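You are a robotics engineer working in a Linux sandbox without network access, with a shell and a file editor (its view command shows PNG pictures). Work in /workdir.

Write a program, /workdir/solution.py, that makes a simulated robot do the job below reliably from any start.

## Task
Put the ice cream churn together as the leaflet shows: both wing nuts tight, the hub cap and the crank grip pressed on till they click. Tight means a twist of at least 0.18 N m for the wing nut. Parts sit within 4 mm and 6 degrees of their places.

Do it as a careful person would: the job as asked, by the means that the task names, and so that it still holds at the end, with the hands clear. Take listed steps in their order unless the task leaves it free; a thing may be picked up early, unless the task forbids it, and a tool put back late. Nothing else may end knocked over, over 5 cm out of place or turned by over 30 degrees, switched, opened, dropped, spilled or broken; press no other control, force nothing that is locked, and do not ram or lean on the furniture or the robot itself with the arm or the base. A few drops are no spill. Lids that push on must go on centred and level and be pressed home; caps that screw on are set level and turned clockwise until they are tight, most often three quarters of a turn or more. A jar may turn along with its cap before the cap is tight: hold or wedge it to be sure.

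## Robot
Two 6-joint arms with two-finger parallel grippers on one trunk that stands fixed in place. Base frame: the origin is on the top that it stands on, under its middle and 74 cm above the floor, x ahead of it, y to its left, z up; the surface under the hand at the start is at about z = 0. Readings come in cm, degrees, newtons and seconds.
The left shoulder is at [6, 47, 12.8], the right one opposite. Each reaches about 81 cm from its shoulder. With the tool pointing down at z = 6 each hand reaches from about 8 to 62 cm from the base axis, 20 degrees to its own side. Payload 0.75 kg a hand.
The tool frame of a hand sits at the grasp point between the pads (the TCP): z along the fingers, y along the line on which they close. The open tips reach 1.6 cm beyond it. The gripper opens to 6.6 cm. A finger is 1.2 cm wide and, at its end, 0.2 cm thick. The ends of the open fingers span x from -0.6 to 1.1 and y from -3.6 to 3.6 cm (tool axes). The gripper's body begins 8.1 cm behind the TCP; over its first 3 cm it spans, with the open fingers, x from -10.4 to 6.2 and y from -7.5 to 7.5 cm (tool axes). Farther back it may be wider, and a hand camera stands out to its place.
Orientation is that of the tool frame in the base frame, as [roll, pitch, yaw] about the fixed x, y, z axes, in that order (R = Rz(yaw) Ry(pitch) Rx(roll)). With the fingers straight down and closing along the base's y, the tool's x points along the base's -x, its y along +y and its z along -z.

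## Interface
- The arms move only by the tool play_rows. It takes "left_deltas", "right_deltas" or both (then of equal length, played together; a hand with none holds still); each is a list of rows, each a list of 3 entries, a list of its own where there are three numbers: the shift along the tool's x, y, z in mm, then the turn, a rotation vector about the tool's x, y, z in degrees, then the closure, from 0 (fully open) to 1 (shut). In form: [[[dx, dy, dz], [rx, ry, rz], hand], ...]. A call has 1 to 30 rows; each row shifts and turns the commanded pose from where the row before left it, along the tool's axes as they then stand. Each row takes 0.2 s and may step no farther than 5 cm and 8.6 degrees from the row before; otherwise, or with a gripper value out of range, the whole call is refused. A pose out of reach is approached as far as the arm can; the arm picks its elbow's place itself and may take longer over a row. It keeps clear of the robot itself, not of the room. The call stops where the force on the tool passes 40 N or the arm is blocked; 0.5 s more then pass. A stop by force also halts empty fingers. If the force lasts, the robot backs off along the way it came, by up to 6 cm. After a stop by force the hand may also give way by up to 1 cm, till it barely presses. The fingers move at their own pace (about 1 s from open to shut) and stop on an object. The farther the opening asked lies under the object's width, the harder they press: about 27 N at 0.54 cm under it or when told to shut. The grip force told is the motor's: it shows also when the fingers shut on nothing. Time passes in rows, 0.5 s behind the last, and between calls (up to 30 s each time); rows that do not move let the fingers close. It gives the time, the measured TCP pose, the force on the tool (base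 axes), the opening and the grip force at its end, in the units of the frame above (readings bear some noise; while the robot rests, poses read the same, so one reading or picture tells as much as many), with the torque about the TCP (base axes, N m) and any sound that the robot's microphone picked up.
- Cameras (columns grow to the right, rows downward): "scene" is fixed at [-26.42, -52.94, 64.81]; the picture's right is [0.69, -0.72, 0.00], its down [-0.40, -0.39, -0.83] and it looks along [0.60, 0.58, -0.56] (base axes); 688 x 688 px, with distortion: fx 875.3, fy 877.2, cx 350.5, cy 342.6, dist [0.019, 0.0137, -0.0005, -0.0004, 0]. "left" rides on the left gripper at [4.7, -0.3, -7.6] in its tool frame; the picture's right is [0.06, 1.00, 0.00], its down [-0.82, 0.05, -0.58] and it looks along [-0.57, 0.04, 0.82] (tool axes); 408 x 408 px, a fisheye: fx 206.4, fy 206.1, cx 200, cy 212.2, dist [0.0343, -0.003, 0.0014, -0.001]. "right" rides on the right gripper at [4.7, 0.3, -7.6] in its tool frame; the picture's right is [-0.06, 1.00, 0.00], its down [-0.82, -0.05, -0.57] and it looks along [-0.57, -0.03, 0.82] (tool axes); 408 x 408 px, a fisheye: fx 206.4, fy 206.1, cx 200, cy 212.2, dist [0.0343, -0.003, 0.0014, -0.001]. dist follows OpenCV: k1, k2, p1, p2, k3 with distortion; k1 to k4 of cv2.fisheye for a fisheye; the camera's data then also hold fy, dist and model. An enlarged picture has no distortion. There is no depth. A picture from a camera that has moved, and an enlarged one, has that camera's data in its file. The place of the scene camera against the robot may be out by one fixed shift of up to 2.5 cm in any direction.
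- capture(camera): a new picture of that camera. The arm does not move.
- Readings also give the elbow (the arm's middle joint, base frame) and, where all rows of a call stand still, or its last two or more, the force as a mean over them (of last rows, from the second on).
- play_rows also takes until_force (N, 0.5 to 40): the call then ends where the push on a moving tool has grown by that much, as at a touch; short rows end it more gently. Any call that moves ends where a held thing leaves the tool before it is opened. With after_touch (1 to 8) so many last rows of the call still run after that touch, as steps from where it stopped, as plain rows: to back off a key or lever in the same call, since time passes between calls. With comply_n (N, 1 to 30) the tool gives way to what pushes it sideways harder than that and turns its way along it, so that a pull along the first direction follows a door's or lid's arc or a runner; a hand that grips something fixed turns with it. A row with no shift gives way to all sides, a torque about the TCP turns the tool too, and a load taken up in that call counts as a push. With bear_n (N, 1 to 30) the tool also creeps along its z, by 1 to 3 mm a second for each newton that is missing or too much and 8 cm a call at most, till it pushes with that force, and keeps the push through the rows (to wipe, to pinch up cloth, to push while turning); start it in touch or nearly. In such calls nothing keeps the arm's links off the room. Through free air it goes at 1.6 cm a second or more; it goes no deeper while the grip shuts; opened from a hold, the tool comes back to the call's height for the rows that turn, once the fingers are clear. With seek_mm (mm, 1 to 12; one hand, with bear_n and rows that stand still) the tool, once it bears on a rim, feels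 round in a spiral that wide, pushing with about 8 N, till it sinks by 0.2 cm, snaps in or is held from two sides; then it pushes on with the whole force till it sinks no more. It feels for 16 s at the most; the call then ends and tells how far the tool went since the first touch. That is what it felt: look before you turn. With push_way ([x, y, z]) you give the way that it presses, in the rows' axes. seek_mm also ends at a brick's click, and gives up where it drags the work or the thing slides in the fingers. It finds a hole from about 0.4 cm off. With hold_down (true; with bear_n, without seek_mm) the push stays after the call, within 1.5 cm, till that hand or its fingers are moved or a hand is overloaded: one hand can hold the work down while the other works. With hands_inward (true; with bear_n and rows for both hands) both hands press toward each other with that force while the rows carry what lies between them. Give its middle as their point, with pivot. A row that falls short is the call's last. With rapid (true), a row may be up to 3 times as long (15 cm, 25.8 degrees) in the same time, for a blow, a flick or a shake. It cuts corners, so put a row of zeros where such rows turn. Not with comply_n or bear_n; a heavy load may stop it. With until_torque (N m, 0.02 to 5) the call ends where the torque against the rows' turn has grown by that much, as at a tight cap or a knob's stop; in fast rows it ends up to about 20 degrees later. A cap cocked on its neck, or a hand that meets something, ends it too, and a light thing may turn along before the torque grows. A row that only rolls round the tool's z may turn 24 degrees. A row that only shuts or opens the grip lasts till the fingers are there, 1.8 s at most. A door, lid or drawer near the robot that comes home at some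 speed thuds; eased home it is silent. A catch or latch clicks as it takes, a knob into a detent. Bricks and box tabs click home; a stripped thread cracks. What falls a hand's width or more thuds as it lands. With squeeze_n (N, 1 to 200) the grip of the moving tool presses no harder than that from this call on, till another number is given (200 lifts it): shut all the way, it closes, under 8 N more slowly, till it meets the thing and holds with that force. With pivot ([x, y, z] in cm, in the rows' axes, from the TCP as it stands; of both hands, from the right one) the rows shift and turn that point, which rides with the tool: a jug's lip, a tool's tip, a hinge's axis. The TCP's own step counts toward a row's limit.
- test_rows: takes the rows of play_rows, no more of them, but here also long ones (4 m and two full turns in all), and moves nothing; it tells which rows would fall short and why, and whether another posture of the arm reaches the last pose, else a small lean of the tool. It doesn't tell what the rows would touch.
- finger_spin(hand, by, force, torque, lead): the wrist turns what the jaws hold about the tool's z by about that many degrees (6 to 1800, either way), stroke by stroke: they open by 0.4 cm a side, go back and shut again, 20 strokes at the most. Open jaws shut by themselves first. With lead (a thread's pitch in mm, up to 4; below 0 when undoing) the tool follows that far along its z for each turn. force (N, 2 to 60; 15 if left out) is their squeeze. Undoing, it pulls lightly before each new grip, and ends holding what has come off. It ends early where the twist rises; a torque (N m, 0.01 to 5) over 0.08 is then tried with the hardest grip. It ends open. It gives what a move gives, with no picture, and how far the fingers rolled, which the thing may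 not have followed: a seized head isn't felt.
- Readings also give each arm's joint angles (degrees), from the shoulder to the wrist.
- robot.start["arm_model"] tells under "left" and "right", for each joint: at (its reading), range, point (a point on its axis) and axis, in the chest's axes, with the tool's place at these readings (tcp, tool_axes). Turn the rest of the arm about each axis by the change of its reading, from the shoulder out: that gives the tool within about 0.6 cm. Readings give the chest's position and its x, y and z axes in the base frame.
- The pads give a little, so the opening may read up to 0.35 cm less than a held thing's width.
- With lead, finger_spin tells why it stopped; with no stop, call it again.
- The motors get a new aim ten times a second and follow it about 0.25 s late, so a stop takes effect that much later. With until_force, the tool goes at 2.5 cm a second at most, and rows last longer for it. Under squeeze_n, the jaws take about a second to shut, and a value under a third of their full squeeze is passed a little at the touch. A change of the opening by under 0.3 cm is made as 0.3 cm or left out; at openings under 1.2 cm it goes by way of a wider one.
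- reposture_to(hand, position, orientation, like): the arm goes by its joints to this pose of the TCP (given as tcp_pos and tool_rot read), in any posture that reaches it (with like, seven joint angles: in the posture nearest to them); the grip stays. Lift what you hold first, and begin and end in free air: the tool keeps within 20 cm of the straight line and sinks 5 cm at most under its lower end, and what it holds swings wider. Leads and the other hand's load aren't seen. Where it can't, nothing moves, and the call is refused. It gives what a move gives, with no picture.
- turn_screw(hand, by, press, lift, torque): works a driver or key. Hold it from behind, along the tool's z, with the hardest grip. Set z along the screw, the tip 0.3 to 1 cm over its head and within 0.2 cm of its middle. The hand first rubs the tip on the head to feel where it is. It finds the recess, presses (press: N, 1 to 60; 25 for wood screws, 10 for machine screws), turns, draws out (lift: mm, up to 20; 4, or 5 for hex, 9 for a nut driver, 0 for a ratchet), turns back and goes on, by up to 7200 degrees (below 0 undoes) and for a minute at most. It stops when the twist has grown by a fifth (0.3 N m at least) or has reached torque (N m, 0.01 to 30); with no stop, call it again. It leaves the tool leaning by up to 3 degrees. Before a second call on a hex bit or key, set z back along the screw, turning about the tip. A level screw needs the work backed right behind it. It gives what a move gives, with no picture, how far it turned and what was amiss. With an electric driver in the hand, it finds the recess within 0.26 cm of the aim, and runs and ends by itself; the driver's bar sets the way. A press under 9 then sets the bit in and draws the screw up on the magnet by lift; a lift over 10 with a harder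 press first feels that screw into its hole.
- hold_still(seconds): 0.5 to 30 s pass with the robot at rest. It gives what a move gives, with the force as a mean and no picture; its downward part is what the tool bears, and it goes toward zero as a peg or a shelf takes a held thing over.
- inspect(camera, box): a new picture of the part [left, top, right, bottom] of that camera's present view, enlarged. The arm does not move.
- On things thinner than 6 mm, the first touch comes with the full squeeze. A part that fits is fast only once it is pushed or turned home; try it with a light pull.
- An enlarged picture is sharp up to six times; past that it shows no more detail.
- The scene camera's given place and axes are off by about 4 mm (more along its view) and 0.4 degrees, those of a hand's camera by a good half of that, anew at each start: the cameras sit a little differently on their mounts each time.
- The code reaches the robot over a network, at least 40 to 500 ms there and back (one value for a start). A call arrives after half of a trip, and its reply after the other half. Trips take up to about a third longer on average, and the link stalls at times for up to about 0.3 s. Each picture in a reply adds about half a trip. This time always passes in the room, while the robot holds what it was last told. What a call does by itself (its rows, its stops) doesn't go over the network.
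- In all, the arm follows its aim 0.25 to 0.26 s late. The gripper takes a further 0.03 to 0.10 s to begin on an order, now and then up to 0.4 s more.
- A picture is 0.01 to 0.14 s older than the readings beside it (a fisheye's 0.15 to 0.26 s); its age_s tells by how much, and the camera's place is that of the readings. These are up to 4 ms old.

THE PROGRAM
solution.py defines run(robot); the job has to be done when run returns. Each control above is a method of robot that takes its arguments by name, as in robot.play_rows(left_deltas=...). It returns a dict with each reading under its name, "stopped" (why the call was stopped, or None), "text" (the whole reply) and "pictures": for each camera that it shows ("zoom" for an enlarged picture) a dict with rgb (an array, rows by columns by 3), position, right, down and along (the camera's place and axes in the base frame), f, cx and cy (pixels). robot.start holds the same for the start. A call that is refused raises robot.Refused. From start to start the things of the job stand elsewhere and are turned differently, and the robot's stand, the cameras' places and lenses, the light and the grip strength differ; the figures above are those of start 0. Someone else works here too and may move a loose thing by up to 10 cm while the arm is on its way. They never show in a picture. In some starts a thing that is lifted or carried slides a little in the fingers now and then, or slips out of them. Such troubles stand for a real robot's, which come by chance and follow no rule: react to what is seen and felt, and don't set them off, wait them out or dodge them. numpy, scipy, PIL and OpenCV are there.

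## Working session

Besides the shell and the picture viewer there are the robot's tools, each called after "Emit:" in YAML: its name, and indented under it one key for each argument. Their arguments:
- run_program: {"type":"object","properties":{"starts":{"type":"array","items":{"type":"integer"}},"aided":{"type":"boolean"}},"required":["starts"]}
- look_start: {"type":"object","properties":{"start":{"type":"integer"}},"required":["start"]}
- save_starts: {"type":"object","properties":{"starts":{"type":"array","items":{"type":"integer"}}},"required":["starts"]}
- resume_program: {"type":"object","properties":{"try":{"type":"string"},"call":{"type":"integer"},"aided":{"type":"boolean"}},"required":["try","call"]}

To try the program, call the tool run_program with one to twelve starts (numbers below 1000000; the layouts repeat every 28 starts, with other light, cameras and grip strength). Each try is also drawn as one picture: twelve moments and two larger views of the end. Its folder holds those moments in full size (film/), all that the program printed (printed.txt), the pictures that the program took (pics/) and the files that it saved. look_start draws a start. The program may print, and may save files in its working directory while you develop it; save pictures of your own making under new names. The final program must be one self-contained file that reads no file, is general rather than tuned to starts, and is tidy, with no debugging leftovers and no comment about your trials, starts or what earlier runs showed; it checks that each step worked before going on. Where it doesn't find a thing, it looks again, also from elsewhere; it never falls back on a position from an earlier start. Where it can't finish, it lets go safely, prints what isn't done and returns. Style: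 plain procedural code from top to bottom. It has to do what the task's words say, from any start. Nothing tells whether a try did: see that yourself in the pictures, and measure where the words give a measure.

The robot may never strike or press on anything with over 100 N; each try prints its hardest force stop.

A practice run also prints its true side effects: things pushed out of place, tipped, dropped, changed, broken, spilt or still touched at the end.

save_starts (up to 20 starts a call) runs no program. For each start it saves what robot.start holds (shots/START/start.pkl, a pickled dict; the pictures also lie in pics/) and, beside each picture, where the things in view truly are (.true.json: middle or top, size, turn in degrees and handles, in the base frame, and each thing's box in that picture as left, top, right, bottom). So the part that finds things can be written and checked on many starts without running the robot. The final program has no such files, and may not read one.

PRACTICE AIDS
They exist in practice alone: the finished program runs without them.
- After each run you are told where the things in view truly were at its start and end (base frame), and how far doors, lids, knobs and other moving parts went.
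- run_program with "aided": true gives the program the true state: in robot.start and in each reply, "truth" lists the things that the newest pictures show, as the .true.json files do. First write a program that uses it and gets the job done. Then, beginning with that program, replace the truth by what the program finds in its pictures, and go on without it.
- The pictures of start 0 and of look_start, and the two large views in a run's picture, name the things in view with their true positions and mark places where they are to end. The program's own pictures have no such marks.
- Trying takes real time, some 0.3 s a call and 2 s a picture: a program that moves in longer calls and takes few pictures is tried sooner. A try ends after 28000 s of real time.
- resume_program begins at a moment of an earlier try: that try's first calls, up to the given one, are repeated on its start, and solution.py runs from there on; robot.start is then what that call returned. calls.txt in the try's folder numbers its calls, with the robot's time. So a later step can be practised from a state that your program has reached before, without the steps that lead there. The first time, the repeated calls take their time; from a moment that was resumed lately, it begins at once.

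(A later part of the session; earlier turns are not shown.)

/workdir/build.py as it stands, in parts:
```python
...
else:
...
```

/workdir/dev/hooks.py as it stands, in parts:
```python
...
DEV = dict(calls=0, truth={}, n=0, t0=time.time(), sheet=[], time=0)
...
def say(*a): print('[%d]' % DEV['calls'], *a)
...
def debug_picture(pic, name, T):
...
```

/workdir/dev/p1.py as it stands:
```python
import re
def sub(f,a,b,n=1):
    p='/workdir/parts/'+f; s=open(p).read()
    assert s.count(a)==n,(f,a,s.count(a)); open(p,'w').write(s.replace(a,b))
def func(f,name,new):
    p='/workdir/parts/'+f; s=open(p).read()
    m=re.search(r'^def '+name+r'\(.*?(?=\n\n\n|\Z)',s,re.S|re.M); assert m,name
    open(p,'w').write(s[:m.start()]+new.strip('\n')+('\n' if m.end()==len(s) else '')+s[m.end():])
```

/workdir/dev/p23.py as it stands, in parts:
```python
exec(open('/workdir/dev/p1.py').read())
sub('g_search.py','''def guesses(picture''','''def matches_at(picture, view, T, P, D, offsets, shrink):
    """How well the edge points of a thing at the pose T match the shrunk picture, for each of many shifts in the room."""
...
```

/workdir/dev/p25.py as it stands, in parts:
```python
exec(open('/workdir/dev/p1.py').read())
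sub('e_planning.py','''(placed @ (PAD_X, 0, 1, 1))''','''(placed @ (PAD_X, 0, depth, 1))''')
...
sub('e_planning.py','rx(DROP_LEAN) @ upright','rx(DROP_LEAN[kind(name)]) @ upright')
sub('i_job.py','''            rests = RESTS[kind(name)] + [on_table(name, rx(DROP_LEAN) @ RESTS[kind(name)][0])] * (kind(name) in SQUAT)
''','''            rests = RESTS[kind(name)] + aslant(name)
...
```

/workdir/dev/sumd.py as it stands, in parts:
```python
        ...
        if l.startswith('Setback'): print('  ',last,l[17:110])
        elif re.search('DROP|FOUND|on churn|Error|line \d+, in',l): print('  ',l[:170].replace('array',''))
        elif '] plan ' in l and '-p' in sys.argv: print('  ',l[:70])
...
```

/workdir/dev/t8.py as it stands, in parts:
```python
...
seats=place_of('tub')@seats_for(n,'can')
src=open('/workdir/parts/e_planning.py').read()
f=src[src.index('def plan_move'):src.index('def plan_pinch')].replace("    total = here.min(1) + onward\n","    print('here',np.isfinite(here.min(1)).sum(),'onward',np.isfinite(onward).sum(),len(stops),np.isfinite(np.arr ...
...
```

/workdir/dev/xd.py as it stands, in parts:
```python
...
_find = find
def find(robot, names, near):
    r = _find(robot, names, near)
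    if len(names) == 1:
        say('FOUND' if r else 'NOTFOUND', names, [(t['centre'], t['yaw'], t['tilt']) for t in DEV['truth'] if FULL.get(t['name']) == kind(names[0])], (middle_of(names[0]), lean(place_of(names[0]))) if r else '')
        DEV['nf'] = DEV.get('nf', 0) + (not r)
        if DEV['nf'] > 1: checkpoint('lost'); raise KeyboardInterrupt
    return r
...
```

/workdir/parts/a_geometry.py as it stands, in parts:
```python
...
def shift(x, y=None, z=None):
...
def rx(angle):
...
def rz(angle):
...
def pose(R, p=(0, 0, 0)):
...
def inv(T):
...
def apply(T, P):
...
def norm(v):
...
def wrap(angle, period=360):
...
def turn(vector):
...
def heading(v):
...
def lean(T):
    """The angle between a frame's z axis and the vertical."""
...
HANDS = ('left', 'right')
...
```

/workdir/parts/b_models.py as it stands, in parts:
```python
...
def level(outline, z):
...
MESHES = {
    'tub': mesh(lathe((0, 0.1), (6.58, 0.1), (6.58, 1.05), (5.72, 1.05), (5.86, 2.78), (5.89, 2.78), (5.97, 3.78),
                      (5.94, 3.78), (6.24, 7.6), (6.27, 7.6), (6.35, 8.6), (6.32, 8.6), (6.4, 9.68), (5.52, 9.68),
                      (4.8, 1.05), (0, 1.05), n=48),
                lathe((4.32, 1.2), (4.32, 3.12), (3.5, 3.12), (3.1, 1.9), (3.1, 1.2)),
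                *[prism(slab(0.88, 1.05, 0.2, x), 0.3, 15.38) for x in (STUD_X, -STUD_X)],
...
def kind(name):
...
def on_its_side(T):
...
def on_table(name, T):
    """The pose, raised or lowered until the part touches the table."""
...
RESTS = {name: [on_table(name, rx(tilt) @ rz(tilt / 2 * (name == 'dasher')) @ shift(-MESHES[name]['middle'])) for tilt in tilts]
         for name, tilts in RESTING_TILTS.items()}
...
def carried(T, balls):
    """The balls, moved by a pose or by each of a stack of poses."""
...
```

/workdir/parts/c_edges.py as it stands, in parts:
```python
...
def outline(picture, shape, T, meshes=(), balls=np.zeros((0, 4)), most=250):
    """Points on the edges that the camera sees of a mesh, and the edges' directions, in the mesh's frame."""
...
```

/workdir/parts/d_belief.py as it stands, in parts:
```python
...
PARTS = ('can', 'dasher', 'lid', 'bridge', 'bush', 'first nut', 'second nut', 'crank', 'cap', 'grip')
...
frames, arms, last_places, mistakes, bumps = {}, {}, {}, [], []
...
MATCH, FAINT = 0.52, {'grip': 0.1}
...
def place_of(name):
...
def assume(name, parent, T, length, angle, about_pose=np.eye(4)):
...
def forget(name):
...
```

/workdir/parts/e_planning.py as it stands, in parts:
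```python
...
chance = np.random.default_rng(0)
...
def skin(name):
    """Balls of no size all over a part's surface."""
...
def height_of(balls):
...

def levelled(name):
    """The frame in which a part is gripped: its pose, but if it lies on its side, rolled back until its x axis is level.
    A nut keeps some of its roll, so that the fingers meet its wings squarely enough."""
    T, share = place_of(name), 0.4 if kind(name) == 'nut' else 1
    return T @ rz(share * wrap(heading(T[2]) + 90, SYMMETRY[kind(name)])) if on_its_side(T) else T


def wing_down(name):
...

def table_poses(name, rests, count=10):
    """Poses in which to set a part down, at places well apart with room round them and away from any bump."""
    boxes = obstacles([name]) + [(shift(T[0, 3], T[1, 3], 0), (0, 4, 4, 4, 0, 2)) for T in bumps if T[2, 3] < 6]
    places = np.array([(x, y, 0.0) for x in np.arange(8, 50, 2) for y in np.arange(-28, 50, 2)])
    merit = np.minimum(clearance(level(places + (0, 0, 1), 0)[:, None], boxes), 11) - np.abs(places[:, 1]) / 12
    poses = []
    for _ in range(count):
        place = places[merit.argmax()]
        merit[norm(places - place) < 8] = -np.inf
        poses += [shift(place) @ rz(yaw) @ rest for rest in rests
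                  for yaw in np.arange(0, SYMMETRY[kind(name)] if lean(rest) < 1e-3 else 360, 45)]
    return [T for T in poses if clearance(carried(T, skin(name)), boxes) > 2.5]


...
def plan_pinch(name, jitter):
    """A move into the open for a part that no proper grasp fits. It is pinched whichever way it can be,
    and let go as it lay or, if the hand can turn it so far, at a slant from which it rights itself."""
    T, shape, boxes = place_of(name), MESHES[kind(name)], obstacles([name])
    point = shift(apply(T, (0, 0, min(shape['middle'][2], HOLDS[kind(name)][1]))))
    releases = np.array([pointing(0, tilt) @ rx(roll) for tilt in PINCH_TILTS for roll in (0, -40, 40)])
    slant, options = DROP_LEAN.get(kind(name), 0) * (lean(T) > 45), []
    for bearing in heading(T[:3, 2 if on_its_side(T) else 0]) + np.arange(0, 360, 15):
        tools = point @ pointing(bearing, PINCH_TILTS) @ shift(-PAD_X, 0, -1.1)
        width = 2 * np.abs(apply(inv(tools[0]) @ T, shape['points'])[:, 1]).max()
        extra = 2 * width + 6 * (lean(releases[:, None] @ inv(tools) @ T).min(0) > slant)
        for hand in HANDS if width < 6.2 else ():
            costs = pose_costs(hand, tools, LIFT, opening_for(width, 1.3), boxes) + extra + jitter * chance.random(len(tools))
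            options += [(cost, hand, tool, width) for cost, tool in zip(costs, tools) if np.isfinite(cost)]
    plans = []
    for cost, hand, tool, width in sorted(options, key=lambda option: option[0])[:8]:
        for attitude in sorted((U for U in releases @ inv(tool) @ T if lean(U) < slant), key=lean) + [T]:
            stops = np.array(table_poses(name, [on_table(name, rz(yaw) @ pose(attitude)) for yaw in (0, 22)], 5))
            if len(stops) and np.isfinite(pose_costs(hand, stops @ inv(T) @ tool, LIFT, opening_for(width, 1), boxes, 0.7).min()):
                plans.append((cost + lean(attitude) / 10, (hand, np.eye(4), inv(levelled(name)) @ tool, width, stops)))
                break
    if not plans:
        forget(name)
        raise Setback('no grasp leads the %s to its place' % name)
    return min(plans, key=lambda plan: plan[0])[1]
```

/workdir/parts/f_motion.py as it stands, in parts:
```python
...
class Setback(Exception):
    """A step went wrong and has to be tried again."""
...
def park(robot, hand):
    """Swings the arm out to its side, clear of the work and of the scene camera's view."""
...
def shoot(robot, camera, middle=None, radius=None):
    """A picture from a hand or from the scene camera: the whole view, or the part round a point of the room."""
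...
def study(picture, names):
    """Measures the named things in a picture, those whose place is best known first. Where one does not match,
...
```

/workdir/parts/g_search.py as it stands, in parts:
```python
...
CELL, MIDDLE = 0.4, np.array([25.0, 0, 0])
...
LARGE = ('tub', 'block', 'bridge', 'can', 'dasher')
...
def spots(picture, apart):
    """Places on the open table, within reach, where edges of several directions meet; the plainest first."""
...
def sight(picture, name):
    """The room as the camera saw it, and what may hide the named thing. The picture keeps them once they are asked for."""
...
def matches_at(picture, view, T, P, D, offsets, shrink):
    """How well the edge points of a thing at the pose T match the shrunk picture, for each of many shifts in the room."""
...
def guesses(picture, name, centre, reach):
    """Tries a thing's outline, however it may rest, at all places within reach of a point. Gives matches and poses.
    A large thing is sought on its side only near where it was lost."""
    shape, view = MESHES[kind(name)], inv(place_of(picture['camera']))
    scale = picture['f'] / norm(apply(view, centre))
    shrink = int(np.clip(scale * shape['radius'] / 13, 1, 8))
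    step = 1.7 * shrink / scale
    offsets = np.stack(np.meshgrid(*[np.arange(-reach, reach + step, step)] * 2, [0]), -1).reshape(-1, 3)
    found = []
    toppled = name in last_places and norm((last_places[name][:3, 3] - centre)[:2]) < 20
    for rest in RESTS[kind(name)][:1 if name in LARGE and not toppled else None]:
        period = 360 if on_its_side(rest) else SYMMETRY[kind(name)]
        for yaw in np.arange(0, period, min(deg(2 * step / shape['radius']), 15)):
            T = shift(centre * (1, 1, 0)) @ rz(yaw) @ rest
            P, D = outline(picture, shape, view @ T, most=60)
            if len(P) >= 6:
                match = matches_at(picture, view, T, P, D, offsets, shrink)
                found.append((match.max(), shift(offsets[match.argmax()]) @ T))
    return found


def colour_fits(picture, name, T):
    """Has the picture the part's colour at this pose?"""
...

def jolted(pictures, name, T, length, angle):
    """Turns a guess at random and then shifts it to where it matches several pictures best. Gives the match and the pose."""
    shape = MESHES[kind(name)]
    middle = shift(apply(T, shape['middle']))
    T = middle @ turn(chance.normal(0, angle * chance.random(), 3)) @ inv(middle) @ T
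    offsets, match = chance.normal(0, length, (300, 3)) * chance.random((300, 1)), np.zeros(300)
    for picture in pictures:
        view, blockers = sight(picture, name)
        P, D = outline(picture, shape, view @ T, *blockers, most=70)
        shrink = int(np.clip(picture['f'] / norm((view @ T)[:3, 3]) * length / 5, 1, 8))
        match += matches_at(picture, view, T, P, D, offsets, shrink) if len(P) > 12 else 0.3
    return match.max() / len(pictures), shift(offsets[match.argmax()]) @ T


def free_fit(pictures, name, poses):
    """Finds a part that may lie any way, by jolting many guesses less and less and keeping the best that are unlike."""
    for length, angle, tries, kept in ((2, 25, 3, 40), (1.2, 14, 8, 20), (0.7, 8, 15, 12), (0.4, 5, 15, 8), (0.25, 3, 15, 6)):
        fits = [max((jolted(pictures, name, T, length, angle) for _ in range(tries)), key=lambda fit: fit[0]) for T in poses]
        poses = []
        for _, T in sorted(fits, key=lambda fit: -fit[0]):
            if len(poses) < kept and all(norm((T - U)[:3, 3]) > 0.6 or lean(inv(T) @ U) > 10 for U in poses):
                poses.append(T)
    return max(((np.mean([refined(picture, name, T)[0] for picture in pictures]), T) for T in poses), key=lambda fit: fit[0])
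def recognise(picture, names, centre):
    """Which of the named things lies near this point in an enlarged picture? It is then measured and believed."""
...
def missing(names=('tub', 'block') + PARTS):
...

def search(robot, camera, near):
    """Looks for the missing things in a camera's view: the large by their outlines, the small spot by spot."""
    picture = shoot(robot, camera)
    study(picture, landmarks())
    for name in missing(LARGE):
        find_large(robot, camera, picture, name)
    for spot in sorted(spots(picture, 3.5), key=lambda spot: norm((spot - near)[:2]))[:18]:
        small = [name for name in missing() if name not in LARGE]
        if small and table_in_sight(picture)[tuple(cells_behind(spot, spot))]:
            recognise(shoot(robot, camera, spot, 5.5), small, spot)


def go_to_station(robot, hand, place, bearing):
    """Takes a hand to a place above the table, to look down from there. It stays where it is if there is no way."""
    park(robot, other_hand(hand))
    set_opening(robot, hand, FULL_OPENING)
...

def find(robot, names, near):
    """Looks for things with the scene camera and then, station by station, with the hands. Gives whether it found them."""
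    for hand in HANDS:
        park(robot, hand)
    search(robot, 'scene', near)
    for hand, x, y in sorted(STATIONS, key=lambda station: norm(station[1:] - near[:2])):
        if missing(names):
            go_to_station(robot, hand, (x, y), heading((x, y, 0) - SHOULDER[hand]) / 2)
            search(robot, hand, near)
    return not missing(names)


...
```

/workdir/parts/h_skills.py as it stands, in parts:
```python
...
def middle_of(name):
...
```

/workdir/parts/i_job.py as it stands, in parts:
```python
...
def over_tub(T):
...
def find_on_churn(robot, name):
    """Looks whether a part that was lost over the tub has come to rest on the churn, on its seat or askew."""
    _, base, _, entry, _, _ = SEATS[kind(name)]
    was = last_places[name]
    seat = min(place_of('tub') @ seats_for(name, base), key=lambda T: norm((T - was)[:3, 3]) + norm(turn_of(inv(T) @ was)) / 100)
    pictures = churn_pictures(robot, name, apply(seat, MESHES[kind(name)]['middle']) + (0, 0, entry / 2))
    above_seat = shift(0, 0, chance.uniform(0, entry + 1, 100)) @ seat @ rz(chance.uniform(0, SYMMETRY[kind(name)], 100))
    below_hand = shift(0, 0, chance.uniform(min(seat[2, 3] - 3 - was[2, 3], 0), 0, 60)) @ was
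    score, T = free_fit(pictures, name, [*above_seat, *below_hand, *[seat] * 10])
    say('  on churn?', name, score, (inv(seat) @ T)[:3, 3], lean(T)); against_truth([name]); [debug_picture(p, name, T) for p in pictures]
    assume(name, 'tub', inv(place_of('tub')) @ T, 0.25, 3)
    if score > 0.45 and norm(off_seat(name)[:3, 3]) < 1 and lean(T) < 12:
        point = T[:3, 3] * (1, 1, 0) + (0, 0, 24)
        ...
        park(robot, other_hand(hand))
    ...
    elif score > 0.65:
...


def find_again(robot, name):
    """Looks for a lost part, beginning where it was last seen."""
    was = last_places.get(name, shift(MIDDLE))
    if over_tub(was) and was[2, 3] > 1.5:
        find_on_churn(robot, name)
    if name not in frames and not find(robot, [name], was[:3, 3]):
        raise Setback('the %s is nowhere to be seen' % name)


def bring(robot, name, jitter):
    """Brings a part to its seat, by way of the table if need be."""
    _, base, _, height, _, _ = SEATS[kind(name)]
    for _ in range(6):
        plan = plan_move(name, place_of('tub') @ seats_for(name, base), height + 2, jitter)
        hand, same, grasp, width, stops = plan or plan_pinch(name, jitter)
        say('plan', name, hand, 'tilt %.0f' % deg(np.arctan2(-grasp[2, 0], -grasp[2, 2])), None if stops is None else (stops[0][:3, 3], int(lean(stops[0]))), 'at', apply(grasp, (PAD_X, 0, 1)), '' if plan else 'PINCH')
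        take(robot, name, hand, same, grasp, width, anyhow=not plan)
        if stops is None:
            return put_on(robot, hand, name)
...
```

```bash
cd /workdir; cat > dev/p26.py <<'E'
exec(open('/workdir/dev/p1.py').read())
func('e_planning.py','levelled','''
def levelled(name):
    """The frame in which a part is gripped: its pose, but if it lies on its side, rolled a little so that a grasp is level.
    A nut keeps some of its roll, so that the fingers meet its wings squarely enough."""
    T, (share, period) = place_of(name), (0.4, 180) if kind(name) == 'nut' else (1, 15)
    return T @ rz(share * wrap(heading(T[2]) + 90, period)) if on_its_side(T) else T
''')
sub('e_planning.py','''for yaw in (0, 22)], 5))''','''for yaw in chance.uniform(0, 45, 2)], 6))''')
sub('e_planning.py','''            if len(stops) and np.isfinite(''','''            stops = stops[chance.random(len(stops)) < 0.5]
            if len(stops) and np.isfinite(''')
sub('g_search.py','''    A large thing is sought on its side only near where it was lost."""''','''    A large thing is sought on its side only once it has been lost."""''')
sub('g_search.py','''    toppled = name in last_places and norm((last_places[name][:3, 3] - centre)[:2]) < 20
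    for rest in RESTS[kind(name)][:1 if name in LARGE and not toppled else None]:''','''    for rest in RESTS[kind(name)][:1 if name in LARGE and name not in last_places else None]:''')
func('g_search.py','jolted','''
def jolted(pictures, name, T, length, angle):
    """Turns a guess at random and then shifts it to where it matches the pictures best. Gives the match and the pose.
    One picture does not tell the distance, so the thing is then taken to touch the table."""
    shape, grounded = MESHES[kind(name)], len(pictures) == 1
    middle = shift(apply(T, shape['middle']))
    T = middle @ turn(chance.normal(0, angle * chance.random(), 3)) @ inv(middle) @ T
    T = on_table(name, T) if grounded else T
    offsets, match = chance.normal(0, length, (300, 3)) * chance.random((300, 1)) * (1, 1, not grounded), np.zeros(300)
    for picture in pictures:
        view, blockers = sight(picture, name)
        P, D = outline(picture, shape, view @ T, *blockers, most=70)
        shrink = int(np.clip(picture['f'] / norm((view @ T)[:3, 3]) * length / 5, 1, 8))
        match += matches_at(picture, view, T, P, D, offsets, shrink) if len(P) > 12 else 0.3
    return match.max() / len(pictures), shift(offsets[match.argmax()]) @ T


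def scattered(name, middle, reach, count):
    """Random poses of a part round a point, with any of its sides up."""
    turns = rz(chance.uniform(0, 360, count)) @ rx(chance.integers(4, size=count) * 90) @ rz(45 * (name == 'dasher'))
    return shift(middle + chance.uniform(-1, 1, (count, 3)) * reach) @ turns @ shift(-MESHES[kind(name)]['middle'])
''')
sub('g_search.py','''def search(robot, camera, near):
    """Looks for the missing things in a camera's view: the large by their outlines, the small spot by spot."""
''','''def find_askew(robot, camera, name, spot):
    """Looks round a spot for a fallen part that may lie any way, or lean on something."""
    radius = MESHES[kind(name)]['radius']
    for reach in (radius, 0):
        picture = shoot(robot, camera, spot, 3 + radius + 0.7 * reach)
        if picture is None:
            return
        score, T = free_fit([picture], name, scattered(name, spot, 0.7 * reach, 300))
        say('  askew?', camera, spot, name, '%.2f' % score, lean(T)); debug_picture(picture, name, T)
        if score < (MATCH if reach else 0.68) or not colour_fits(picture, name, T):
            return
        spot = apply(T, MESHES[kind(name)]['middle'])
    assume(name, None, T, 0.4, 4, shift(MESHES[kind(name)]['middle']))


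def search(robot, camera, near, askew):
    """Looks for the missing things in a camera's view: the large by their outlines, the small spot by spot.
    Those named as askew are sought in any attitude at the first few spots."""
''')
sub('g_search.py','''            recognise(shoot(robot, camera, spot, 5.5), small, spot)
''','''            recognise(shoot(robot, camera, spot, 5.5), small, spot)
    for name in askew:
        for spot in sorted(spots(picture, 3 + MESHES[kind(name)]['radius'])[:8], key=lambda spot: norm((spot - near)[:2]))[:3]:
            if name not in frames:
                find_askew(robot, camera, name, spot)
''')
sub('g_search.py','def find(robot, names, near):','def find(robot, names, near, askew=()):')
sub('g_search.py',"search(robot, 'scene', near)","search(robot, 'scene', near, askew)")
sub('g_search.py',"search(robot, hand, near)","search(robot, hand, near, askew)")
sub('i_job.py','''    below_hand = shift(0, 0, chance.uniform(min(seat[2, 3] - 3 - was[2, 3], 0), 0, 60)) @ was
    score, T = free_fit(pictures, name, [*above_seat, *below_hand, *[seat] * 10])''','''    anyhow = scattered(name, seat[:3, 3] * (1, 1, 0) + (0, 0, 14), (5, 5, 4), 200)
    score, T = free_fit(pictures, name, [*above_seat, *anyhow, *[seat] * 10])''')
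func('i_job.py','find_again','''
def find_again(robot, name):
    """Looks for a lost part, beginning where it was last seen, and for any other that it has knocked aside."""
    was = last_places.get(name, shift(MIDDLE))
    if over_tub(was) and height_of(carried(was, skin(name))) > 1.5:
        find_on_churn(robot, name)
    for hand in HANDS:
        park(robot, hand)
    for other in PARTS:
        if other in frames and frames[other]['parent'] is None and other != name:
            picture = shoot(robot, 'scene', middle_of(other), MESHES[kind(other)]['radius'] + 3)
            if (study(picture, [other]).get(other) or 1) < 0.42:
                forget(other)
    if missing(PARTS):
        find(robot, missing(PARTS), was[:3, 3])
    if name not in frames and not find(robot, [name], was[:3, 3], askew=[name]):
        raise Setback('the %s is nowhere to be seen' % name)
''')
E
python dev/p26.py
(python dev/t7.py dasher 0 20)> /tmp/o0 2>&1 & (python dev/t7.py lid 0 10; python dev/t7.py "first nut" 0 8) > /tmp/o1 2>&1; wait; cat /tmp/o0 /tmp/o1
```

```text
dasher 23 [55. 25.] lean 90 gap 1.7 l52 ok 1s
dasher 17 [27. 26.] lean 90 gap 2.1 l90(90)>l52 ok 6s
dasher 13 [14. 11.] lean 90 gap 6.0 r-90(90)>r52 ok 6s
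dasher 23 [25. 28.] lean 90 gap 3.8 l-54 ok 0s
dasher 7 [26. 26.] lean 90 gap 6.1 l-54 ok 0s
dasher 24 [29. 22.] lean 90 gap 1.5 l-45 ok 0s
dasher 27 [13. -8.] lean 90 gap 1.4 l100(90)>l52 ok 6s
dasher 8 [25.  9.] lean 90 gap 0.5 l-100(90)>l52 ok 5s
dasher 24 [32. 25.] lean 90 gap 2.9 l52 ok 0s
dasher 1 [23. 21.] lean 90 gap 1.1 l-45 ok 0s
dasher 18 [41.  8.] lean 90 gap 1.4 l-80(90)>l52 ok 6s
dasher 9 [30.  7.] lean 90 gap 0.8 l-90(90)>l52 ok 6s
dasher 4 [45.  7.] lean 90 gap 0.3 l-54 ok 0s
dasher 11 [31. 30.] lean 90 gap 1.2 l-45 ok 4s
dasher 4 [45. 11.] lean 90 gap 0.7 l100(90)>l52 ok 7s
dasher 5 [35. -5.] lean 90 gap 1.7 r-54 ok 5s
dasher 11 [38. 11.] lean 90 gap 1.6 l-100(90)>l-54 ok 6s
dasher 3 [52. 33.] lean 90 gap 0.9 l100(90)>l52 ok 6s
dasher 12 [28.  7.] lean 90 gap 3.5 l-38 ok 0s
dasher 8 [45. -5.] lean 90 gap 0.8 r-90(90)>r52 ok 5s
20 of 20
lid 23 [28. 15.] lean 180 gap 5.5 PINCHl-126(81)>r10 ok 5s
lid 17 [32. 11.] lean 180 gap 2.1 PINCHl-135(180)>PINCHr-126(81)>r10 ok 11s
lid 12 [34. 20.] lean 180 gap 0.9 PINCHl-126(80)>l10 ok 6s
lid 27 [37. 14.] lean 180 gap 3.6 PINCHl-126(81)>r20 ok 6s
lid 20 [41. -1.] lean 180 gap 2.8 PINCHl-126(81)>r10 ok 6s
lid 16 [15. 33.] lean 180 gap 2.9 PINCHl-126(81)>l10 ok 6s
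lid 19 [23. 25.] lean 180 gap 3.7 PINCHl-126(81)>l0 ok 5s
lid 6 [32. 19.] lean 180 gap 3.1 PINCHl-135(180)>PINCHl-135(180)>PINCHl-135(180)>PINCHl-135(180)>PINCHl-135(180)>PINCHl-135(180) LOOP 30s
lid 17 [36. 11.] lean 180 gap 1.7 PINCHl-135(180)>PINCHr-126(81)>r10 ok 10s
lid 2 [32. 19.] lean 180 gap 0.3 PINCHr-126(81)>l0 ok 5s
9 of 10
first nut 23 [35. -6.] lean 180 gap 7.0 l142(90)>l-54 ok 5s
first nut 14 [ 19. -22.] lean 180 gap 1.9 r-128(90)>r-54 ok 5s
first nut 11 [27. -9.] lean 0 gap 3.7 l20 ok 0s
first nut 2 [34. 32.] lean 122 gap 2.7 PINCHl-77(122)>r118(90)>r70(25)>l10 ok 16s
first nut 7 [29. 11.] lean 180 gap 8.7 PINCHl-180(180)>r142(90)>r52 ok 11s
first nut 23 [32. -1.] lean 180 gap 2.6 PINCHl-126(180)>r142(90)>r-45 ok 11s
first nut 19 [48.  6.] lean 180 gap 2.4 r142(90)>l-54 ok 5s
first nut 2 [40. 23.] lean 90 gap 7.7 l-54 ok 0s
8 of 8
```

```bash
cd /workdir; cat > dev/p27.py <<'E'
exec(open('/workdir/dev/p1.py').read())
sub('e_planning.py','''            stops = stops[chance.random(len(stops)) < 0.5]
''','')
sub('e_planning.py','''for yaw in chance.uniform(0, 45, 2)], 6))''','''for yaw in (0, 22)], 4, jitter=4))''')
sub('e_planning.py','def table_poses(name, rests, count=10):','def table_poses(name, rests, count=10, jitter=0):')
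sub('e_planning.py','''np.abs(places[:, 1]) / 12
''','''np.abs(places[:, 1]) / 12
    merit += jitter * chance.random(len(places))
''')
E
python dev/p27.py
python - <<'E'
p='/workdir/dev/xd.py'; s=open(p).read()
s=s.replace("def find(robot, names, near):\n    r = _find(robot, names, near)\n    if len(names) == 1:","def find(robot, names, near, askew=()):\n    r = _find(robot, names, near, askew)\n    if DEV.get('dropped'):")
s=s.replace("say('FOUND' if r else 'NOTFOUND', names,","names = [n for n in names if n not in frames] or names; say('FOUND' if r else 'NOTFOUND', 'askew' if askew else '', names,")
s=s.replace("DEV.get('nf', 0) + (not r)","DEV.get('nf', 0) + (not r and len(askew))").replace("DEV['nf'] > 1","DEV['nf'] > 0")
open(p,'w').write(s)
p='/workdir/dev/sumd.py'; s=open(p).read()
s=s.replace("re.search('DROP|FOUND|on churn|","re.search(r'DROP|FOUND|on churn|askew\\? .* 0\\.[6-9]|").replace("l[:70]","re.sub(r'array|np.float64','',l)[:110]").replace("l[:170].replace('array','')","re.sub(r'array|np.float64|(?<=\\.\\d\\d)\\d+','',l)[:170]")
open(p,'w').write(s)
E
python build.py xd 'all=[["can","way"],["dasher","way"],["lid","way"],["bridge","way"],["bush","way"],["first nut","way"],["crank","way"],["cap","way"],["grip","way"]]' noscrew=1
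```

```text
built xd 2447 lines
```

Emit:
run_program:
  starts: [92,93,94,95,96,97,98,99]
  aided: true

```text
start 92: the program ran to its end; ended at 2697 s after 2065 calls; force stops 0; side effects: none; picture: runs/046_start92/film.png
truly, at the start (base frame, cm): churn tub middle [26.7, -6.2, 8.8], turned -90.0 degrees; freezer can middle [17.7, 30.4, 5.8], turned 61.0 degrees; dasher middle [42.0, 2.8, 9.0], turned 97.0 degrees; can lid middle [12.2, 12.4, 1.2], turned 11.0 degrees; churn bridge middle [41.4, -25.2, 0.6], turned -72.0 degrees; brass bush middle [19.7, 21.4, 1.1], turned 158.0 degrees; churn crank middle [10.4, 3.3, 1.4], turned 158.0 degrees; wing nut middle [43.5, -8.4, 0.8], turned -105.0 degrees; wing nut middle [23.0, -24.9, 0.8], turned -28.0 degrees; hub cap middle [36.5, -6.0, 0.9], turned -133.0 degrees; crank grip middle [10.7, -8.6, 1.2], turned 1.0 degrees; pump collar middle [32.8, -59.0, 1.7], turned -90.0 degrees; dasher block middle [36.8, 19.5, 1.2], turned -90.0 degrees; ice cream churn leaflet middle [58.0, -7.9, 13.3], turned -91.0 degrees; square pump jar middle [34.8, -68.0, 5.3], turned -84.0 degrees; dosing cup middle [23.3, -66.0, 2.6], turned -90.0 degrees
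truly, at the end (base frame, cm): churn tub middle [26.6, -6.2, 8.8], turned -90.0 degrees; freezer can middle [26.6, -6.2, 7.6], turned 147.0 degrees; dasher middle [26.7, -6.2, 11.2], turned 91.0 degrees; can lid middle [26.7, -6.2, 13.9], turned -58.0 degrees; churn bridge middle [26.5, -6.2, 16.2], turned -90.0 degrees; brass bush middle [26.7, -6.2, 17.9], turned -116.0 degrees; churn crank middle [15.8, 20.0, 1.4], turned 90.0 degrees; wing nut middle [26.6, -14.4, 18.4], turned -15.0 degrees; wing nut middle [26.5, 2.0, 18.4], turned -168.0 degrees; hub cap middle [36.5, -6.0, 0.9], turned -133.0 degrees; crank grip middle [10.7, -8.3, 1.2], turned 73.0 degrees; dosing cup middle [23.3, -66.0, 2.6], turned -90.0 degrees; pump stand middle [27.3, -85.0, 1.5], turned -90.0 degrees; square pump jar middle [34.8, -68.0, 5.3], turned -84.0 degrees; pump collar middle [32.8, -59.0, 1.7], turned -90.0 degrees; pump barrel middle [34.8, -99.0, 6.1], turned -90.0 degrees
Setback with the can: dropped on purpose.
Setback with the can: no grasp leads the can to its place.
Setback with the can: the can is not as it was.
Setback with the dasher: dropped on purpose.
Setback with the lid: dropped on purpose.
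Setback with the bridge: dropped on purpose.
Setback with the bush: dropped on purpose.
Setback with the bush: the bush is not as it was.
Setback with the bush: the bush is not as it was.
Setback with the bush: the bush is not as it was.
Setback with the bush: the bush is not as it was.
Setback with the bush: the bush is not as it was.
Setback with the first nut: the first nut cannot be set down as it is held.
Setback with the first nut: dropped on purpose.
Setback with the first nut: the first nut cannot be set down as it is held.
Setback with the crank: dropped on purpose.
Setback with the crank: the crank does not go in.
Setback with the crank: the crank does not go in.
Setback with the crank: the crank does not go in.
Setback with the crank: the crank does not go in.
Setback with the crank: the crank does not go in.
Setback with the crank: the crank does not go in.
Not done: crank, cap, grip.

start 93: the program ran to its end; ended at 2042 s after 1374 calls; force stops 0; side effects: ch bridge was dropped, not set down; ch dasher was dropped, not set down; ch bush was dropped, not set down; picture: runs/046_start93/film.png
truly, at the start (base frame, cm): churn tub middle [16.5, 2.6, 8.8], turned 97.0 degrees; freezer can middle [33.3, 6.9, 5.8], turned 8.0 degrees; dasher middle [29.1, 14.8, 9.0], turned 10.0 degrees; can lid middle [16.6, 25.6, 1.2], turned 65.0 degrees; churn bridge middle [43.7, -24.7, 0.6], turned 107.0 degrees; brass bush middle [14.4, 17.0, 1.1], turned -81.0 degrees; churn crank middle [14.1, -33.9, 1.4], turned 145.0 degrees; wing nut middle [28.0, 22.4, 0.8], turned -69.0 degrees; wing nut middle [26.2, -14.2, 0.8], turned 0.0 degrees; hub cap middle [6.6, -13.1, 0.9], turned 166.0 degrees; crank grip middle [34.2, -2.6, 1.2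], turned -20.0 degrees; ice cream churn leaflet middle [56.3, 9.2, 13.3], turned -90.0 degrees; dasher block middle [36.8, 29.5, 1.2], turned -90.0 degrees; pump collar middle [32.8, -49.0, 1.7], turned -90.0 degrees; square pump jar middle [34.8, -58.0, 5.3], turned -84.0 degrees; dosing cup middle [23.3, -56.0, 2.6], turned -90.0 degrees
truly, at the end (base frame, cm): churn tub middle [16.5, 2.6, 8.8], turned 97.0 degrees; freezer can middle [16.5, 2.6, 7.6], turned -37.0 degrees; dasher middle [16.5, 2.6, 11.2], turned 8.0 degrees; can lid middle [16.5, 2.5, 13.9], turned 40.0 degrees; churn bridge middle [16.6, 2.7, 16.2], turned 97.0 degrees; brass bush middle [16.6, 2.6, 16.8], turned -97.0 degrees; churn crank middle [16.8, 0.2, 19.1], turned -82.0 degrees; wing nut middle [15.5, 10.8, 18.4], turned -53.0 degrees; wing nut middle [17.5, -5.5, 18.4], turned 157.0 degrees; hub cap middle [6.1, 2.8, 0.9], turned -78.0 degrees; crank grip middle [34.4, -2.3, 1.2], turned 51.0 degrees; pump stand middle [27.3, -75.0, 1.5], turned -90.0 degrees; dosing cup middle [23.3, -56.0, 2.6], turned -90.0 degrees; square pump jar middle [34.8, -58.0, 5.3], turned -84.0 degrees; pump barrel middle [34.8, -89.0, 6.1], turned -90.0 degrees; pump collar middle [32.8, -49.0, 1.7], turned -90.0 degrees
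Setback with the can: dropped on purpose.
Setback with the dasher: dropped on purpose.
Setback with the lid: dropped on purpose.
Setback with the bridge: dropped on purpose.
Setback with the bridge: stopped in row 7 (right hand): the held thing left the tool; the commanded pose is now the measured one.
Setback with the bridge: stopped in row 6 (left hand): the held thing left the tool; the commanded pose is now the measured one.
Setback with the bush: dropped on purpose.
Setback with the first nut: dropped on purpose.
Setback with the crank: dropped on purpose.
Setback with the cap: dropped on purpose.
Setback with the cap: no grasp leads the cap to its place.
Setback with the cap: no grasp leads the cap to its place.
Setback with the cap: no grasp leads the cap to its place.
Setback with the cap: no grasp leads the cap to its place.
Setback with the cap: no grasp leads the cap to its place.
Setback with the cap: no grasp leads the cap to its place.
Not done: cap, grip.

start 94: the program ran to its end; ended at 1296 s after 784 calls; force stops 0; side effects: none; picture: runs/046_start94/film.png
truly, at the start (base frame, cm): churn tub middle [36.4, -8.7, 8.8], turned -155.0 degrees; freezer can middle [38.8, 33.5, 5.8], turned 155.0 degrees; dasher middle [31.4, 19.0, 9.0], turned -79.0 degrees; can lid middle [19.3, -4.9, 1.2], turned -82.0 degrees; churn bridge middle [46.2, -37.0, 0.6], turned 115.0 degrees; brass bush middle [20.9, 22.2, 1.1], turned 66.0 degrees; churn crank middle [15.1, -19.3, 1.4], turned 66.0 degrees; wing nut middle [21.2, 16.8, 0.8], turned 31.0 degrees; wing nut middle [22.6, -24.2, 0.8], turned -90.0 degrees; hub cap middle [25.6, -46.0, 0.9], turned 20.0 degrees; crank grip middle [46.8, -23.0, 1.2], turned -142.0 degrees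; pump collar middle [37.8, -59.0, 1.7], turned -90.0 degrees; dosing cup middle [28.3, -66.0, 2.6], turned -90.0 degrees; square pump jar middle [39.8, -68.0, 5.3], turned -84.0 degrees; dasher block middle [41.8, 19.5, 1.2], turned -90.0 degrees
truly, at the end (base frame, cm): churn tub middle [36.4, -8.7, 8.8], turned -155.0 degrees; freezer can middle [36.4, -8.8, 7.6], turned -43.0 degrees; dasher middle [36.4, -8.9, 11.2], turned 25.0 degrees; can lid middle [33.9, -17.1, 1.3], turned 145.0 degrees; churn bridge middle [46.2, -37.0, 0.6], turned 115.0 degrees; brass bush middle [20.9, 22.2, 1.1], turned 66.0 degrees; churn crank middle [15.1, -19.3, 1.4], turned 66.0 degrees; wing nut middle [21.2, 16.8, 0.8], turned 31.0 degrees; wing nut middle [22.6, -24.2, 0.8], turned -90.0 degrees; hub cap middle [25.6, -46.0, 0.9], turned 20.0 degrees; crank grip middle [46.8, -23.0, 1.2], turned -142.0 degrees; dosing cup middle [28.3, -66.0, 2.6], turned -90.0 degrees; pump stand middle [32.3, -85.0, 1.5], turned -90.0 degrees; square pump jar middle [39.8, -68.0, 5.3], turned -84.0 degrees; pump collar middle [37.8, -59.0, 1.7], turned -90.0 degrees; pump barrel middle [39.8, -99.0, 6.1], turned -90.0 degrees
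Setback with the can: dropped on purpose.
Setback with the dasher: dropped on purpose.
Setback with the dasher: the dasher is not as it was.
Setback with the lid: dropped on purpose.
Setback with the lid: the lid is not as it was.
Setback with the lid: the lid is not as it was.
Setback with the lid: the lid is not as it was.
Setback with the lid: the lid is not as it was.
Setback with the lid: the lid is not as it was.
Setback with the lid: the lid is not as it was.
Not done: lid, bridge, bush, first nut, second nut, crank, cap, grip.

start 95: the program ran to its end; ended at 1458 s after 956 calls; force stops 0; side effects: ch bridge was dropped, not set down; ch dasher was dropped, not set down; ch bush was dropped, not set down; ch can was dropped, not set down; picture: runs/046_start95/film.png
truly, at the start (base frame, cm): churn tub middle [23.7, 21.4, 8.8], turned -18.0 degrees; freezer can middle [17.6, 59.7, 5.8], turned 4.0 degrees; dasher middle [40.0, 22.0, 9.0], turned -40.0 degrees; can lid middle [40.7, 33.8, 1.2], turned -116.0 degrees; churn bridge middle [17.5, -9.9, 0.6], turned -34.0 degrees; brass bush middle [17.7, 36.3, 1.1], turned 107.0 degrees; churn crank middle [46.7, -4.4, 1.4], turned -148.0 degrees; wing nut middle [37.4, -3.8, 0.8], turned -153.0 degrees; wing nut middle [45.5, 6.6, 0.8], turned 158.0 degrees; hub cap middle [33.3, -8.3, 0.9], turned 166.0 degrees; crank grip middle [11.1, 4.6, 1.2], turned -161.0 degrees; pump collar middle [37.8, -29.0, 1.7], turned -90.0 degrees; dasher block middle [41.8, 49.5, 1.2], turned -90.0 degrees; ice cream churn leaflet middle [62.7, 25.0, 13.3], turned -90.0 degrees; dosing cup middle [28.3, -36.0, 2.6], turned -90.0 degrees; square pump jar middle [39.8, -38.0, 5.3], turned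 -84.0 degrees
truly, at the end (base frame, cm): churn tub middle [23.7, 21.4, 8.8], turned -18.0 degrees; freezer can middle [23.7, 21.4, 7.6], turned -95.0 degrees; dasher middle [23.6, 21.4, 11.2], turned -13.0 degrees; can lid middle [23.6, 21.3, 13.9], turned -145.0 degrees; churn bridge middle [23.6, 21.3, 16.2], turned -18.0 degrees; brass bush middle [23.6, 21.3, 16.8], turned 75.0 degrees; churn crank middle [46.7, -4.4, 1.4], turned -148.0 degrees; wing nut middle [14.5, 12.5, 0.7], turned -59.0 degrees; wing nut middle [45.5, 6.6, 0.8], turned 158.0 degrees; hub cap middle [33.3, -8.3, 0.9], turned 166.0 degrees; crank grip middle [11.1, 4.6, 1.2], turned -161.0 degrees; square pump jar middle [39.8, -38.0, 5.3], turned -84.0 degrees; pump collar middle [37.8, -29.0, 1.7], turned -90.0 degrees; dosing cup middle [28.3, -36.0, 2.6], turned -90.0 degrees; pump stand middle [32.3, -55.0, 1.5], turned -90.0 degrees; flavor pump leaflet middle [62.7, -55.0, 13.3], turned -90.0 degrees
Setback with the can: dropped on purpose.
Setback with the dasher: dropped on purpose.
Setback with the lid: dropped on purpose.
Setback with the bridge: dropped on purpose.
Setback with the bush: the bush is not as it was.
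Setback with the bush: dropped on purpose.
Setback with the first nut: dropped on purpose.

start 96: the program ran to its end; ended at 1916 s after 1298 calls; force stops 1, the hardest at 61 N; side effects: ch bush was dropped, not set down; ch dasher was dropped, not set down; ch can was dropped, not set down; ch bridge was dropped, not set down; picture: runs/046_start96/film.png
truly, at the start (base frame, cm): churn tub middle [18.1, -0.9, 8.8], turned -16.0 degrees; freezer can middle [44.1, 10.3, 5.8], turned -179.0 degrees; dasher middle [14.7, 28.7, 9.0], turned -5.0 degrees; can lid middle [31.4, 21.1, 1.2], turned -120.0 degrees; churn bridge middle [35.1, -25.4, 0.6], turned -106.0 degrees; brass bush middle [34.3, 12.6, 1.1], turned 160.0 degrees; churn crank middle [25.5, -25.8, 1.4], turned -52.0 degrees; wing nut middle [14.0, -25.0, 0.8], turned 114.0 degrees; wing nut middle [17.0, -39.9, 0.8], turned 20.0 degrees; hub cap middle [41.1, -9.8, 0.9], turned 173.0 degrees; crank grip middle [43.3, -4.8, 1.2], turned -147.0 degrees; dasher block middle [41.8, 24.5, 1.2], turned -90.0 degrees; ice cream churn leaflet middle [60.7, 0.8, 13.3], turned -90.0 degrees; pump collar middle [37.8, -54.0, 1.7], turned -90.0 degrees; dosing cup middle [28.3, -61.0, 2.6], turned -90.0 degrees; square pump jar middle [39.8, -63.0, 5.3], turned -84.0 degrees
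truly, at the end (base frame, cm): churn tub middle [18.1, -0.9, 8.8], turned -16.0 degrees; freezer can middle [18.0, -0.9, 7.6], turned 150.0 degrees; dasher middle [18.0, -0.9, 11.2], turned -111.0 degrees; can lid middle [18.0, -0.9, 13.9], turned -102.0 degrees; churn bridge middle [18.1, -0.9, 16.2], turned -16.0 degrees; brass bush middle [18.1, -0.9, 17.0], turned 94.0 degrees; churn crank middle [20.3, -1.8, 19.2], turned -22.0 degrees; wing nut middle [25.9, -3.2, 18.4], turned -136.0 degrees; wing nut middle [10.2, 1.4, 18.4], turned -1.0 degrees; crank grip middle [43.3, -4.8, 1.2], turned -147.0 degrees; dosing cup middle [28.3, -61.0, 2.6], turned -90.0 degrees; pump stand middle [32.3, -80.0, 1.5], turned -90.0 degrees; dasher block middle [41.8, 24.5, 1.2], turned -90.0 degrees; square pump jar middle [39.8, -63.0, 5.3], turned -84.0 degrees; pump collar middle [37.8, -54.0, 1.7], turned -90.0 degrees; pump barrel middle [39.8, -94.0, 6.1], turned -90.0 degrees
Setback with the can: dropped on purpose.
Setback with the dasher: dropped on purpose.
Setback with the lid: dropped on purpose.
Setback with the bridge: dropped on purpose.
Setback with the bush: dropped on purpose.
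Setback with the first nut: dropped on purpose.
Setback with the second nut: the second nut has slid in the fingers.
Setback with the second nut: stopped in row 3 (right hand): the force on the tool passed its limit at 61 N (the readings are from after the stop); the commanded pose is now the measured one.
Setback with the crank: dropped on purpose.
Setback with the cap: dropped on purpose.

start 97: the program ran to its end; ended at 1675 s after 1028 calls; force stops 0; side effects: ch bridge was dropped, not set down; ch bush was dropped, not set down; ch dasher was dropped, not set down; ch can was dropped, not set down; picture: runs/046_start97/film.png
truly, at the start (base frame, cm): churn tub middle [34.5, -0.7, 8.8], turned 174.0 degrees; freezer can middle [24.3, 39.9, 5.8], turned 51.0 degrees; dasher middle [22.7, 16.7, 9.0], turned -146.0 degrees; can lid middle [31.5, 16.5, 1.2], turned -108.0 degrees; churn bridge middle [29.1, -42.5, 0.6], turned 162.0 degrees; brass bush middle [28.2, 26.8, 1.1], turned -10.0 degrees; churn crank middle [41.3, -20.2, 1.4], turned 124.0 degrees; wing nut middle [36.2, -11.8, 0.8], turned 171.0 degrees; wing nut middle [19.6, -3.8, 0.8], turned -144.0 degrees; hub cap middle [17.0, -12.5, 0.9], turned 99.0 degrees; crank grip middle [12.0, -26.1, 1.2], turned -151.0 degrees; pump collar middle [37.8, -54.0, 1.7], turned -90.0 degrees; square pump jar middle [39.8, -63.0, 5.3], turned -84.0 degrees; dosing cup middle [28.3, -61.0, 2.6], turned -90.0 degrees; dasher block middle [41.8, 24.5, 1.2], turned -90.0 degrees; ice cream churn leaflet middle [62.7, 0.0, 13.3], turned -90.0 degrees
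truly, at the end (base frame, cm): churn tub middle [34.5, -0.7, 8.8], turned 174.0 degrees; freezer can middle [34.5, -0.7, 7.6], turned 84.0 degrees; dasher middle [34.5, -0.7, 11.2], turned 174.0 degrees; can lid middle [34.5, -0.7, 14.0], turned -166.0 degrees; churn bridge middle [34.4, -0.6, 16.2], turned -6.0 degrees; brass bush middle [34.5, -0.7, 16.8], turned -55.0 degrees; churn crank middle [41.6, -23.3, 1.4], turned 160.0 degrees; wing nut middle [50.8, -60.7, 1.0], turned 157.0 degrees; hub cap middle [17.0, -12.5, 0.9], turned 99.0 degrees; crank grip middle [12.0, -26.1, 1.2], turned -151.0 degrees; dosing cup middle [28.3, -61.0, 2.6], turned -90.0 degrees; pump stand middle [32.3, -80.0, 1.5], turned -90.0 degrees; dasher block middle [41.8, 24.5, 1.2], turned -90.0 degrees; square pump jar middle [39.8, -63.0, 5.3], turned -84.0 degrees; pump collar middle [37.8, -54.0, 1.7], turned -90.0 degrees; pump barrel middle [39.8, -94.0, 6.1], turned -90.0 degrees
Setback with the can: dropped on purpose.
Setback with the dasher: dropped on purpose.
Setback with the lid: dropped on purpose.
Setback with the bridge: dropped on purpose.
Setback with the bush: the bush cannot be set down as it is held.
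Setback with the bush: dropped on purpose.
Setback with the first nut: dropped on purpose.

start 98: the program ran to its end; ended at 1802 s after 1127 calls; force stops 0; side effects: none; picture: runs/046_start98/film.png
truly, at the start (base frame, cm): churn tub middle [17.8, -5.9, 8.8], turned -153.0 degrees; freezer can middle [31.2, 16.9, 5.8], turned -148.0 degrees; dasher middle [29.7, 32.7, 9.0], turned 44.0 degrees; can lid middle [34.8, -16.8, 1.2], turned 47.0 degrees; churn bridge middle [48.3, -4.6, 0.6], turned -91.0 degrees; brass bush middle [17.3, 7.7, 1.1], turned -112.0 degrees; churn crank middle [30.4, -35.1, 1.4], turned 51.0 degrees; wing nut middle [43.1, -26.8, 0.8], turned 95.0 degrees; wing nut middle [38.6, -2.0, 0.8], turned 116.0 degrees; hub cap middle [23.5, -22.5, 0.9], turned -135.0 degrees; crank grip middle [60.7, -27.7, 1.2], turned -148.0 degrees; dasher block middle [41.8, 19.5, 1.2], turned -90.0 degrees; ice cream churn leaflet middle [62.0, -0.5, 13.3], turned -89.0 degrees
truly, at the end (base frame, cm): churn tub middle [17.8, -5.9, 8.8], turned -153.0 degrees; freezer can middle [17.8, -5.9, 7.6], turned -180.0 degrees; can lid middle [17.8, -5.8, 14.0], turned 126.0 degrees; churn bridge middle [17.7, -5.9, 16.2], turned -153.0 degrees; brass bush middle [17.7, -5.8, 16.8], turned 147.0 degrees; churn crank middle [19.8, -4.7, 19.2], turned 27.0 degrees; wing nut middle [25.1, -2.2, 18.4], turned -138.0 degrees; wing nut middle [10.5, -9.7, 18.4], turned 177.0 degrees; hub cap middle [17.7, -5.8, 20.1], turned -122.0 degrees; dosing cup middle [28.3, -66.0, 2.6], turned -90.0 degrees; pump stand middle [32.3, -85.0, 1.5], turned -90.0 degrees; square pump jar middle [39.8, -68.0, 5.3], turned -84.0 degrees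; pump collar middle [37.8, -59.0, 1.7], turned -90.0 degrees; dasher block middle [41.8, 19.5, 1.2], turned -90.0 degrees
Setback with the can: dropped on purpose.
Setback with the dasher: dropped on purpose.
Setback with the lid: the lid is not as it was.
Setback with the lid: dropped on purpose.
Setback with the bridge: dropped on purpose.
Setback with the bush: dropped on purpose.
Setback with the first nut: dropped on purpose.
Setback with the crank: dropped on purpose.
Setback with the cap: dropped on purpose.
Setback with the grip: dropped on purpose.

start 99: the program ran to its end; ended at 2027 s after 1386 calls; force stops 0; side effects: ch bush was dropped, not set down; ch bridge was dropped, not set down; ch dasher was dropped, not set down; picture: runs/046_start99/film.png
truly, at the start (base frame, cm): churn tub middle [27.0, 3.3, 8.8], turned -90.0 degrees; freezer can middle [11.2, 9.8, 5.8], turned 7.0 degrees; dasher middle [45.5, 35.4, 9.0], turned -167.0 degrees; can lid middle [21.0, 34.8, 1.2], turned 106.0 degrees; churn bridge middle [30.1, -39.3, 0.6], turned 162.0 degrees; brass bush middle [42.5, 9.2, 1.1], turned 167.0 degrees; churn crank middle [11.4, -15.1, 1.4], turned -74.0 degrees; wing nut middle [37.0, 8.0, 0.8], turned 62.0 degrees; wing nut middle [31.9, -17.7, 0.8], turned 17.0 degrees; hub cap middle [40.6, -1.1, 0.9], turned 48.0 degrees; crank grip middle [23.3, -14.2, 1.2], turned -118.0 degrees; dasher block middle [36.8, 24.5, 1.2], turned -90.0 degrees; ice cream churn leaflet middle [57.7, 0.0, 13.3], turned -90.0 degrees; pump collar middle [32.8, -54.0, 1.7], turned -90.0 degrees
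truly, at the end (base frame, cm): churn tub middle [26.9, 3.3, 8.8], turned -89.0 degrees; freezer can middle [26.9, 3.2, 7.6], turned 78.0 degrees; can lid middle [26.9, 3.1, 13.9], turned 20.0 degrees; churn bridge middle [26.9, 3.2, 16.2], turned -89.0 degrees; brass bush middle [27.0, 3.2, 16.8], turned -39.0 degrees; churn crank middle [26.8, 5.5, 19.2], turned 93.0 degrees; wing nut middle [26.8, 11.5, 18.4], turned 15.0 degrees; wing nut middle [27.0, -4.9, 18.4], turned 91.0 degrees; hub cap middle [26.9, 3.2, 20.1], turned -30.0 degrees; crank grip middle [26.7, 8.2, 20.6], turned 49.0 degrees; dosing cup middle [23.3, -61.0, 2.6], turned -90.0 degrees; pump stand middle [27.3, -80.0, 1.5], turned -90.0 degrees; square pump jar middle [34.8, -63.0, 5.3], turned -84.0 degrees; pump collar middle [32.8, -54.0, 1.7], turned -90.0 degrees
Setback with the can: the can has slid in the fingers.
Setback with the can: dropped on purpose.
Setback with the dasher: dropped on purpose.
Setback with the lid: dropped on purpose.
Setback with the bridge: dropped on purpose.
Setback with the bush: dropped on purpose.
Setback with the first nut: dropped on purpose.
Setback with the crank: dropped on purpose.
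Setback with the cap: dropped on purpose.
Setback with the grip: dropped on purpose.
Setback with the grip: the grip cannot be set down as it is held.
The churn is together.
```

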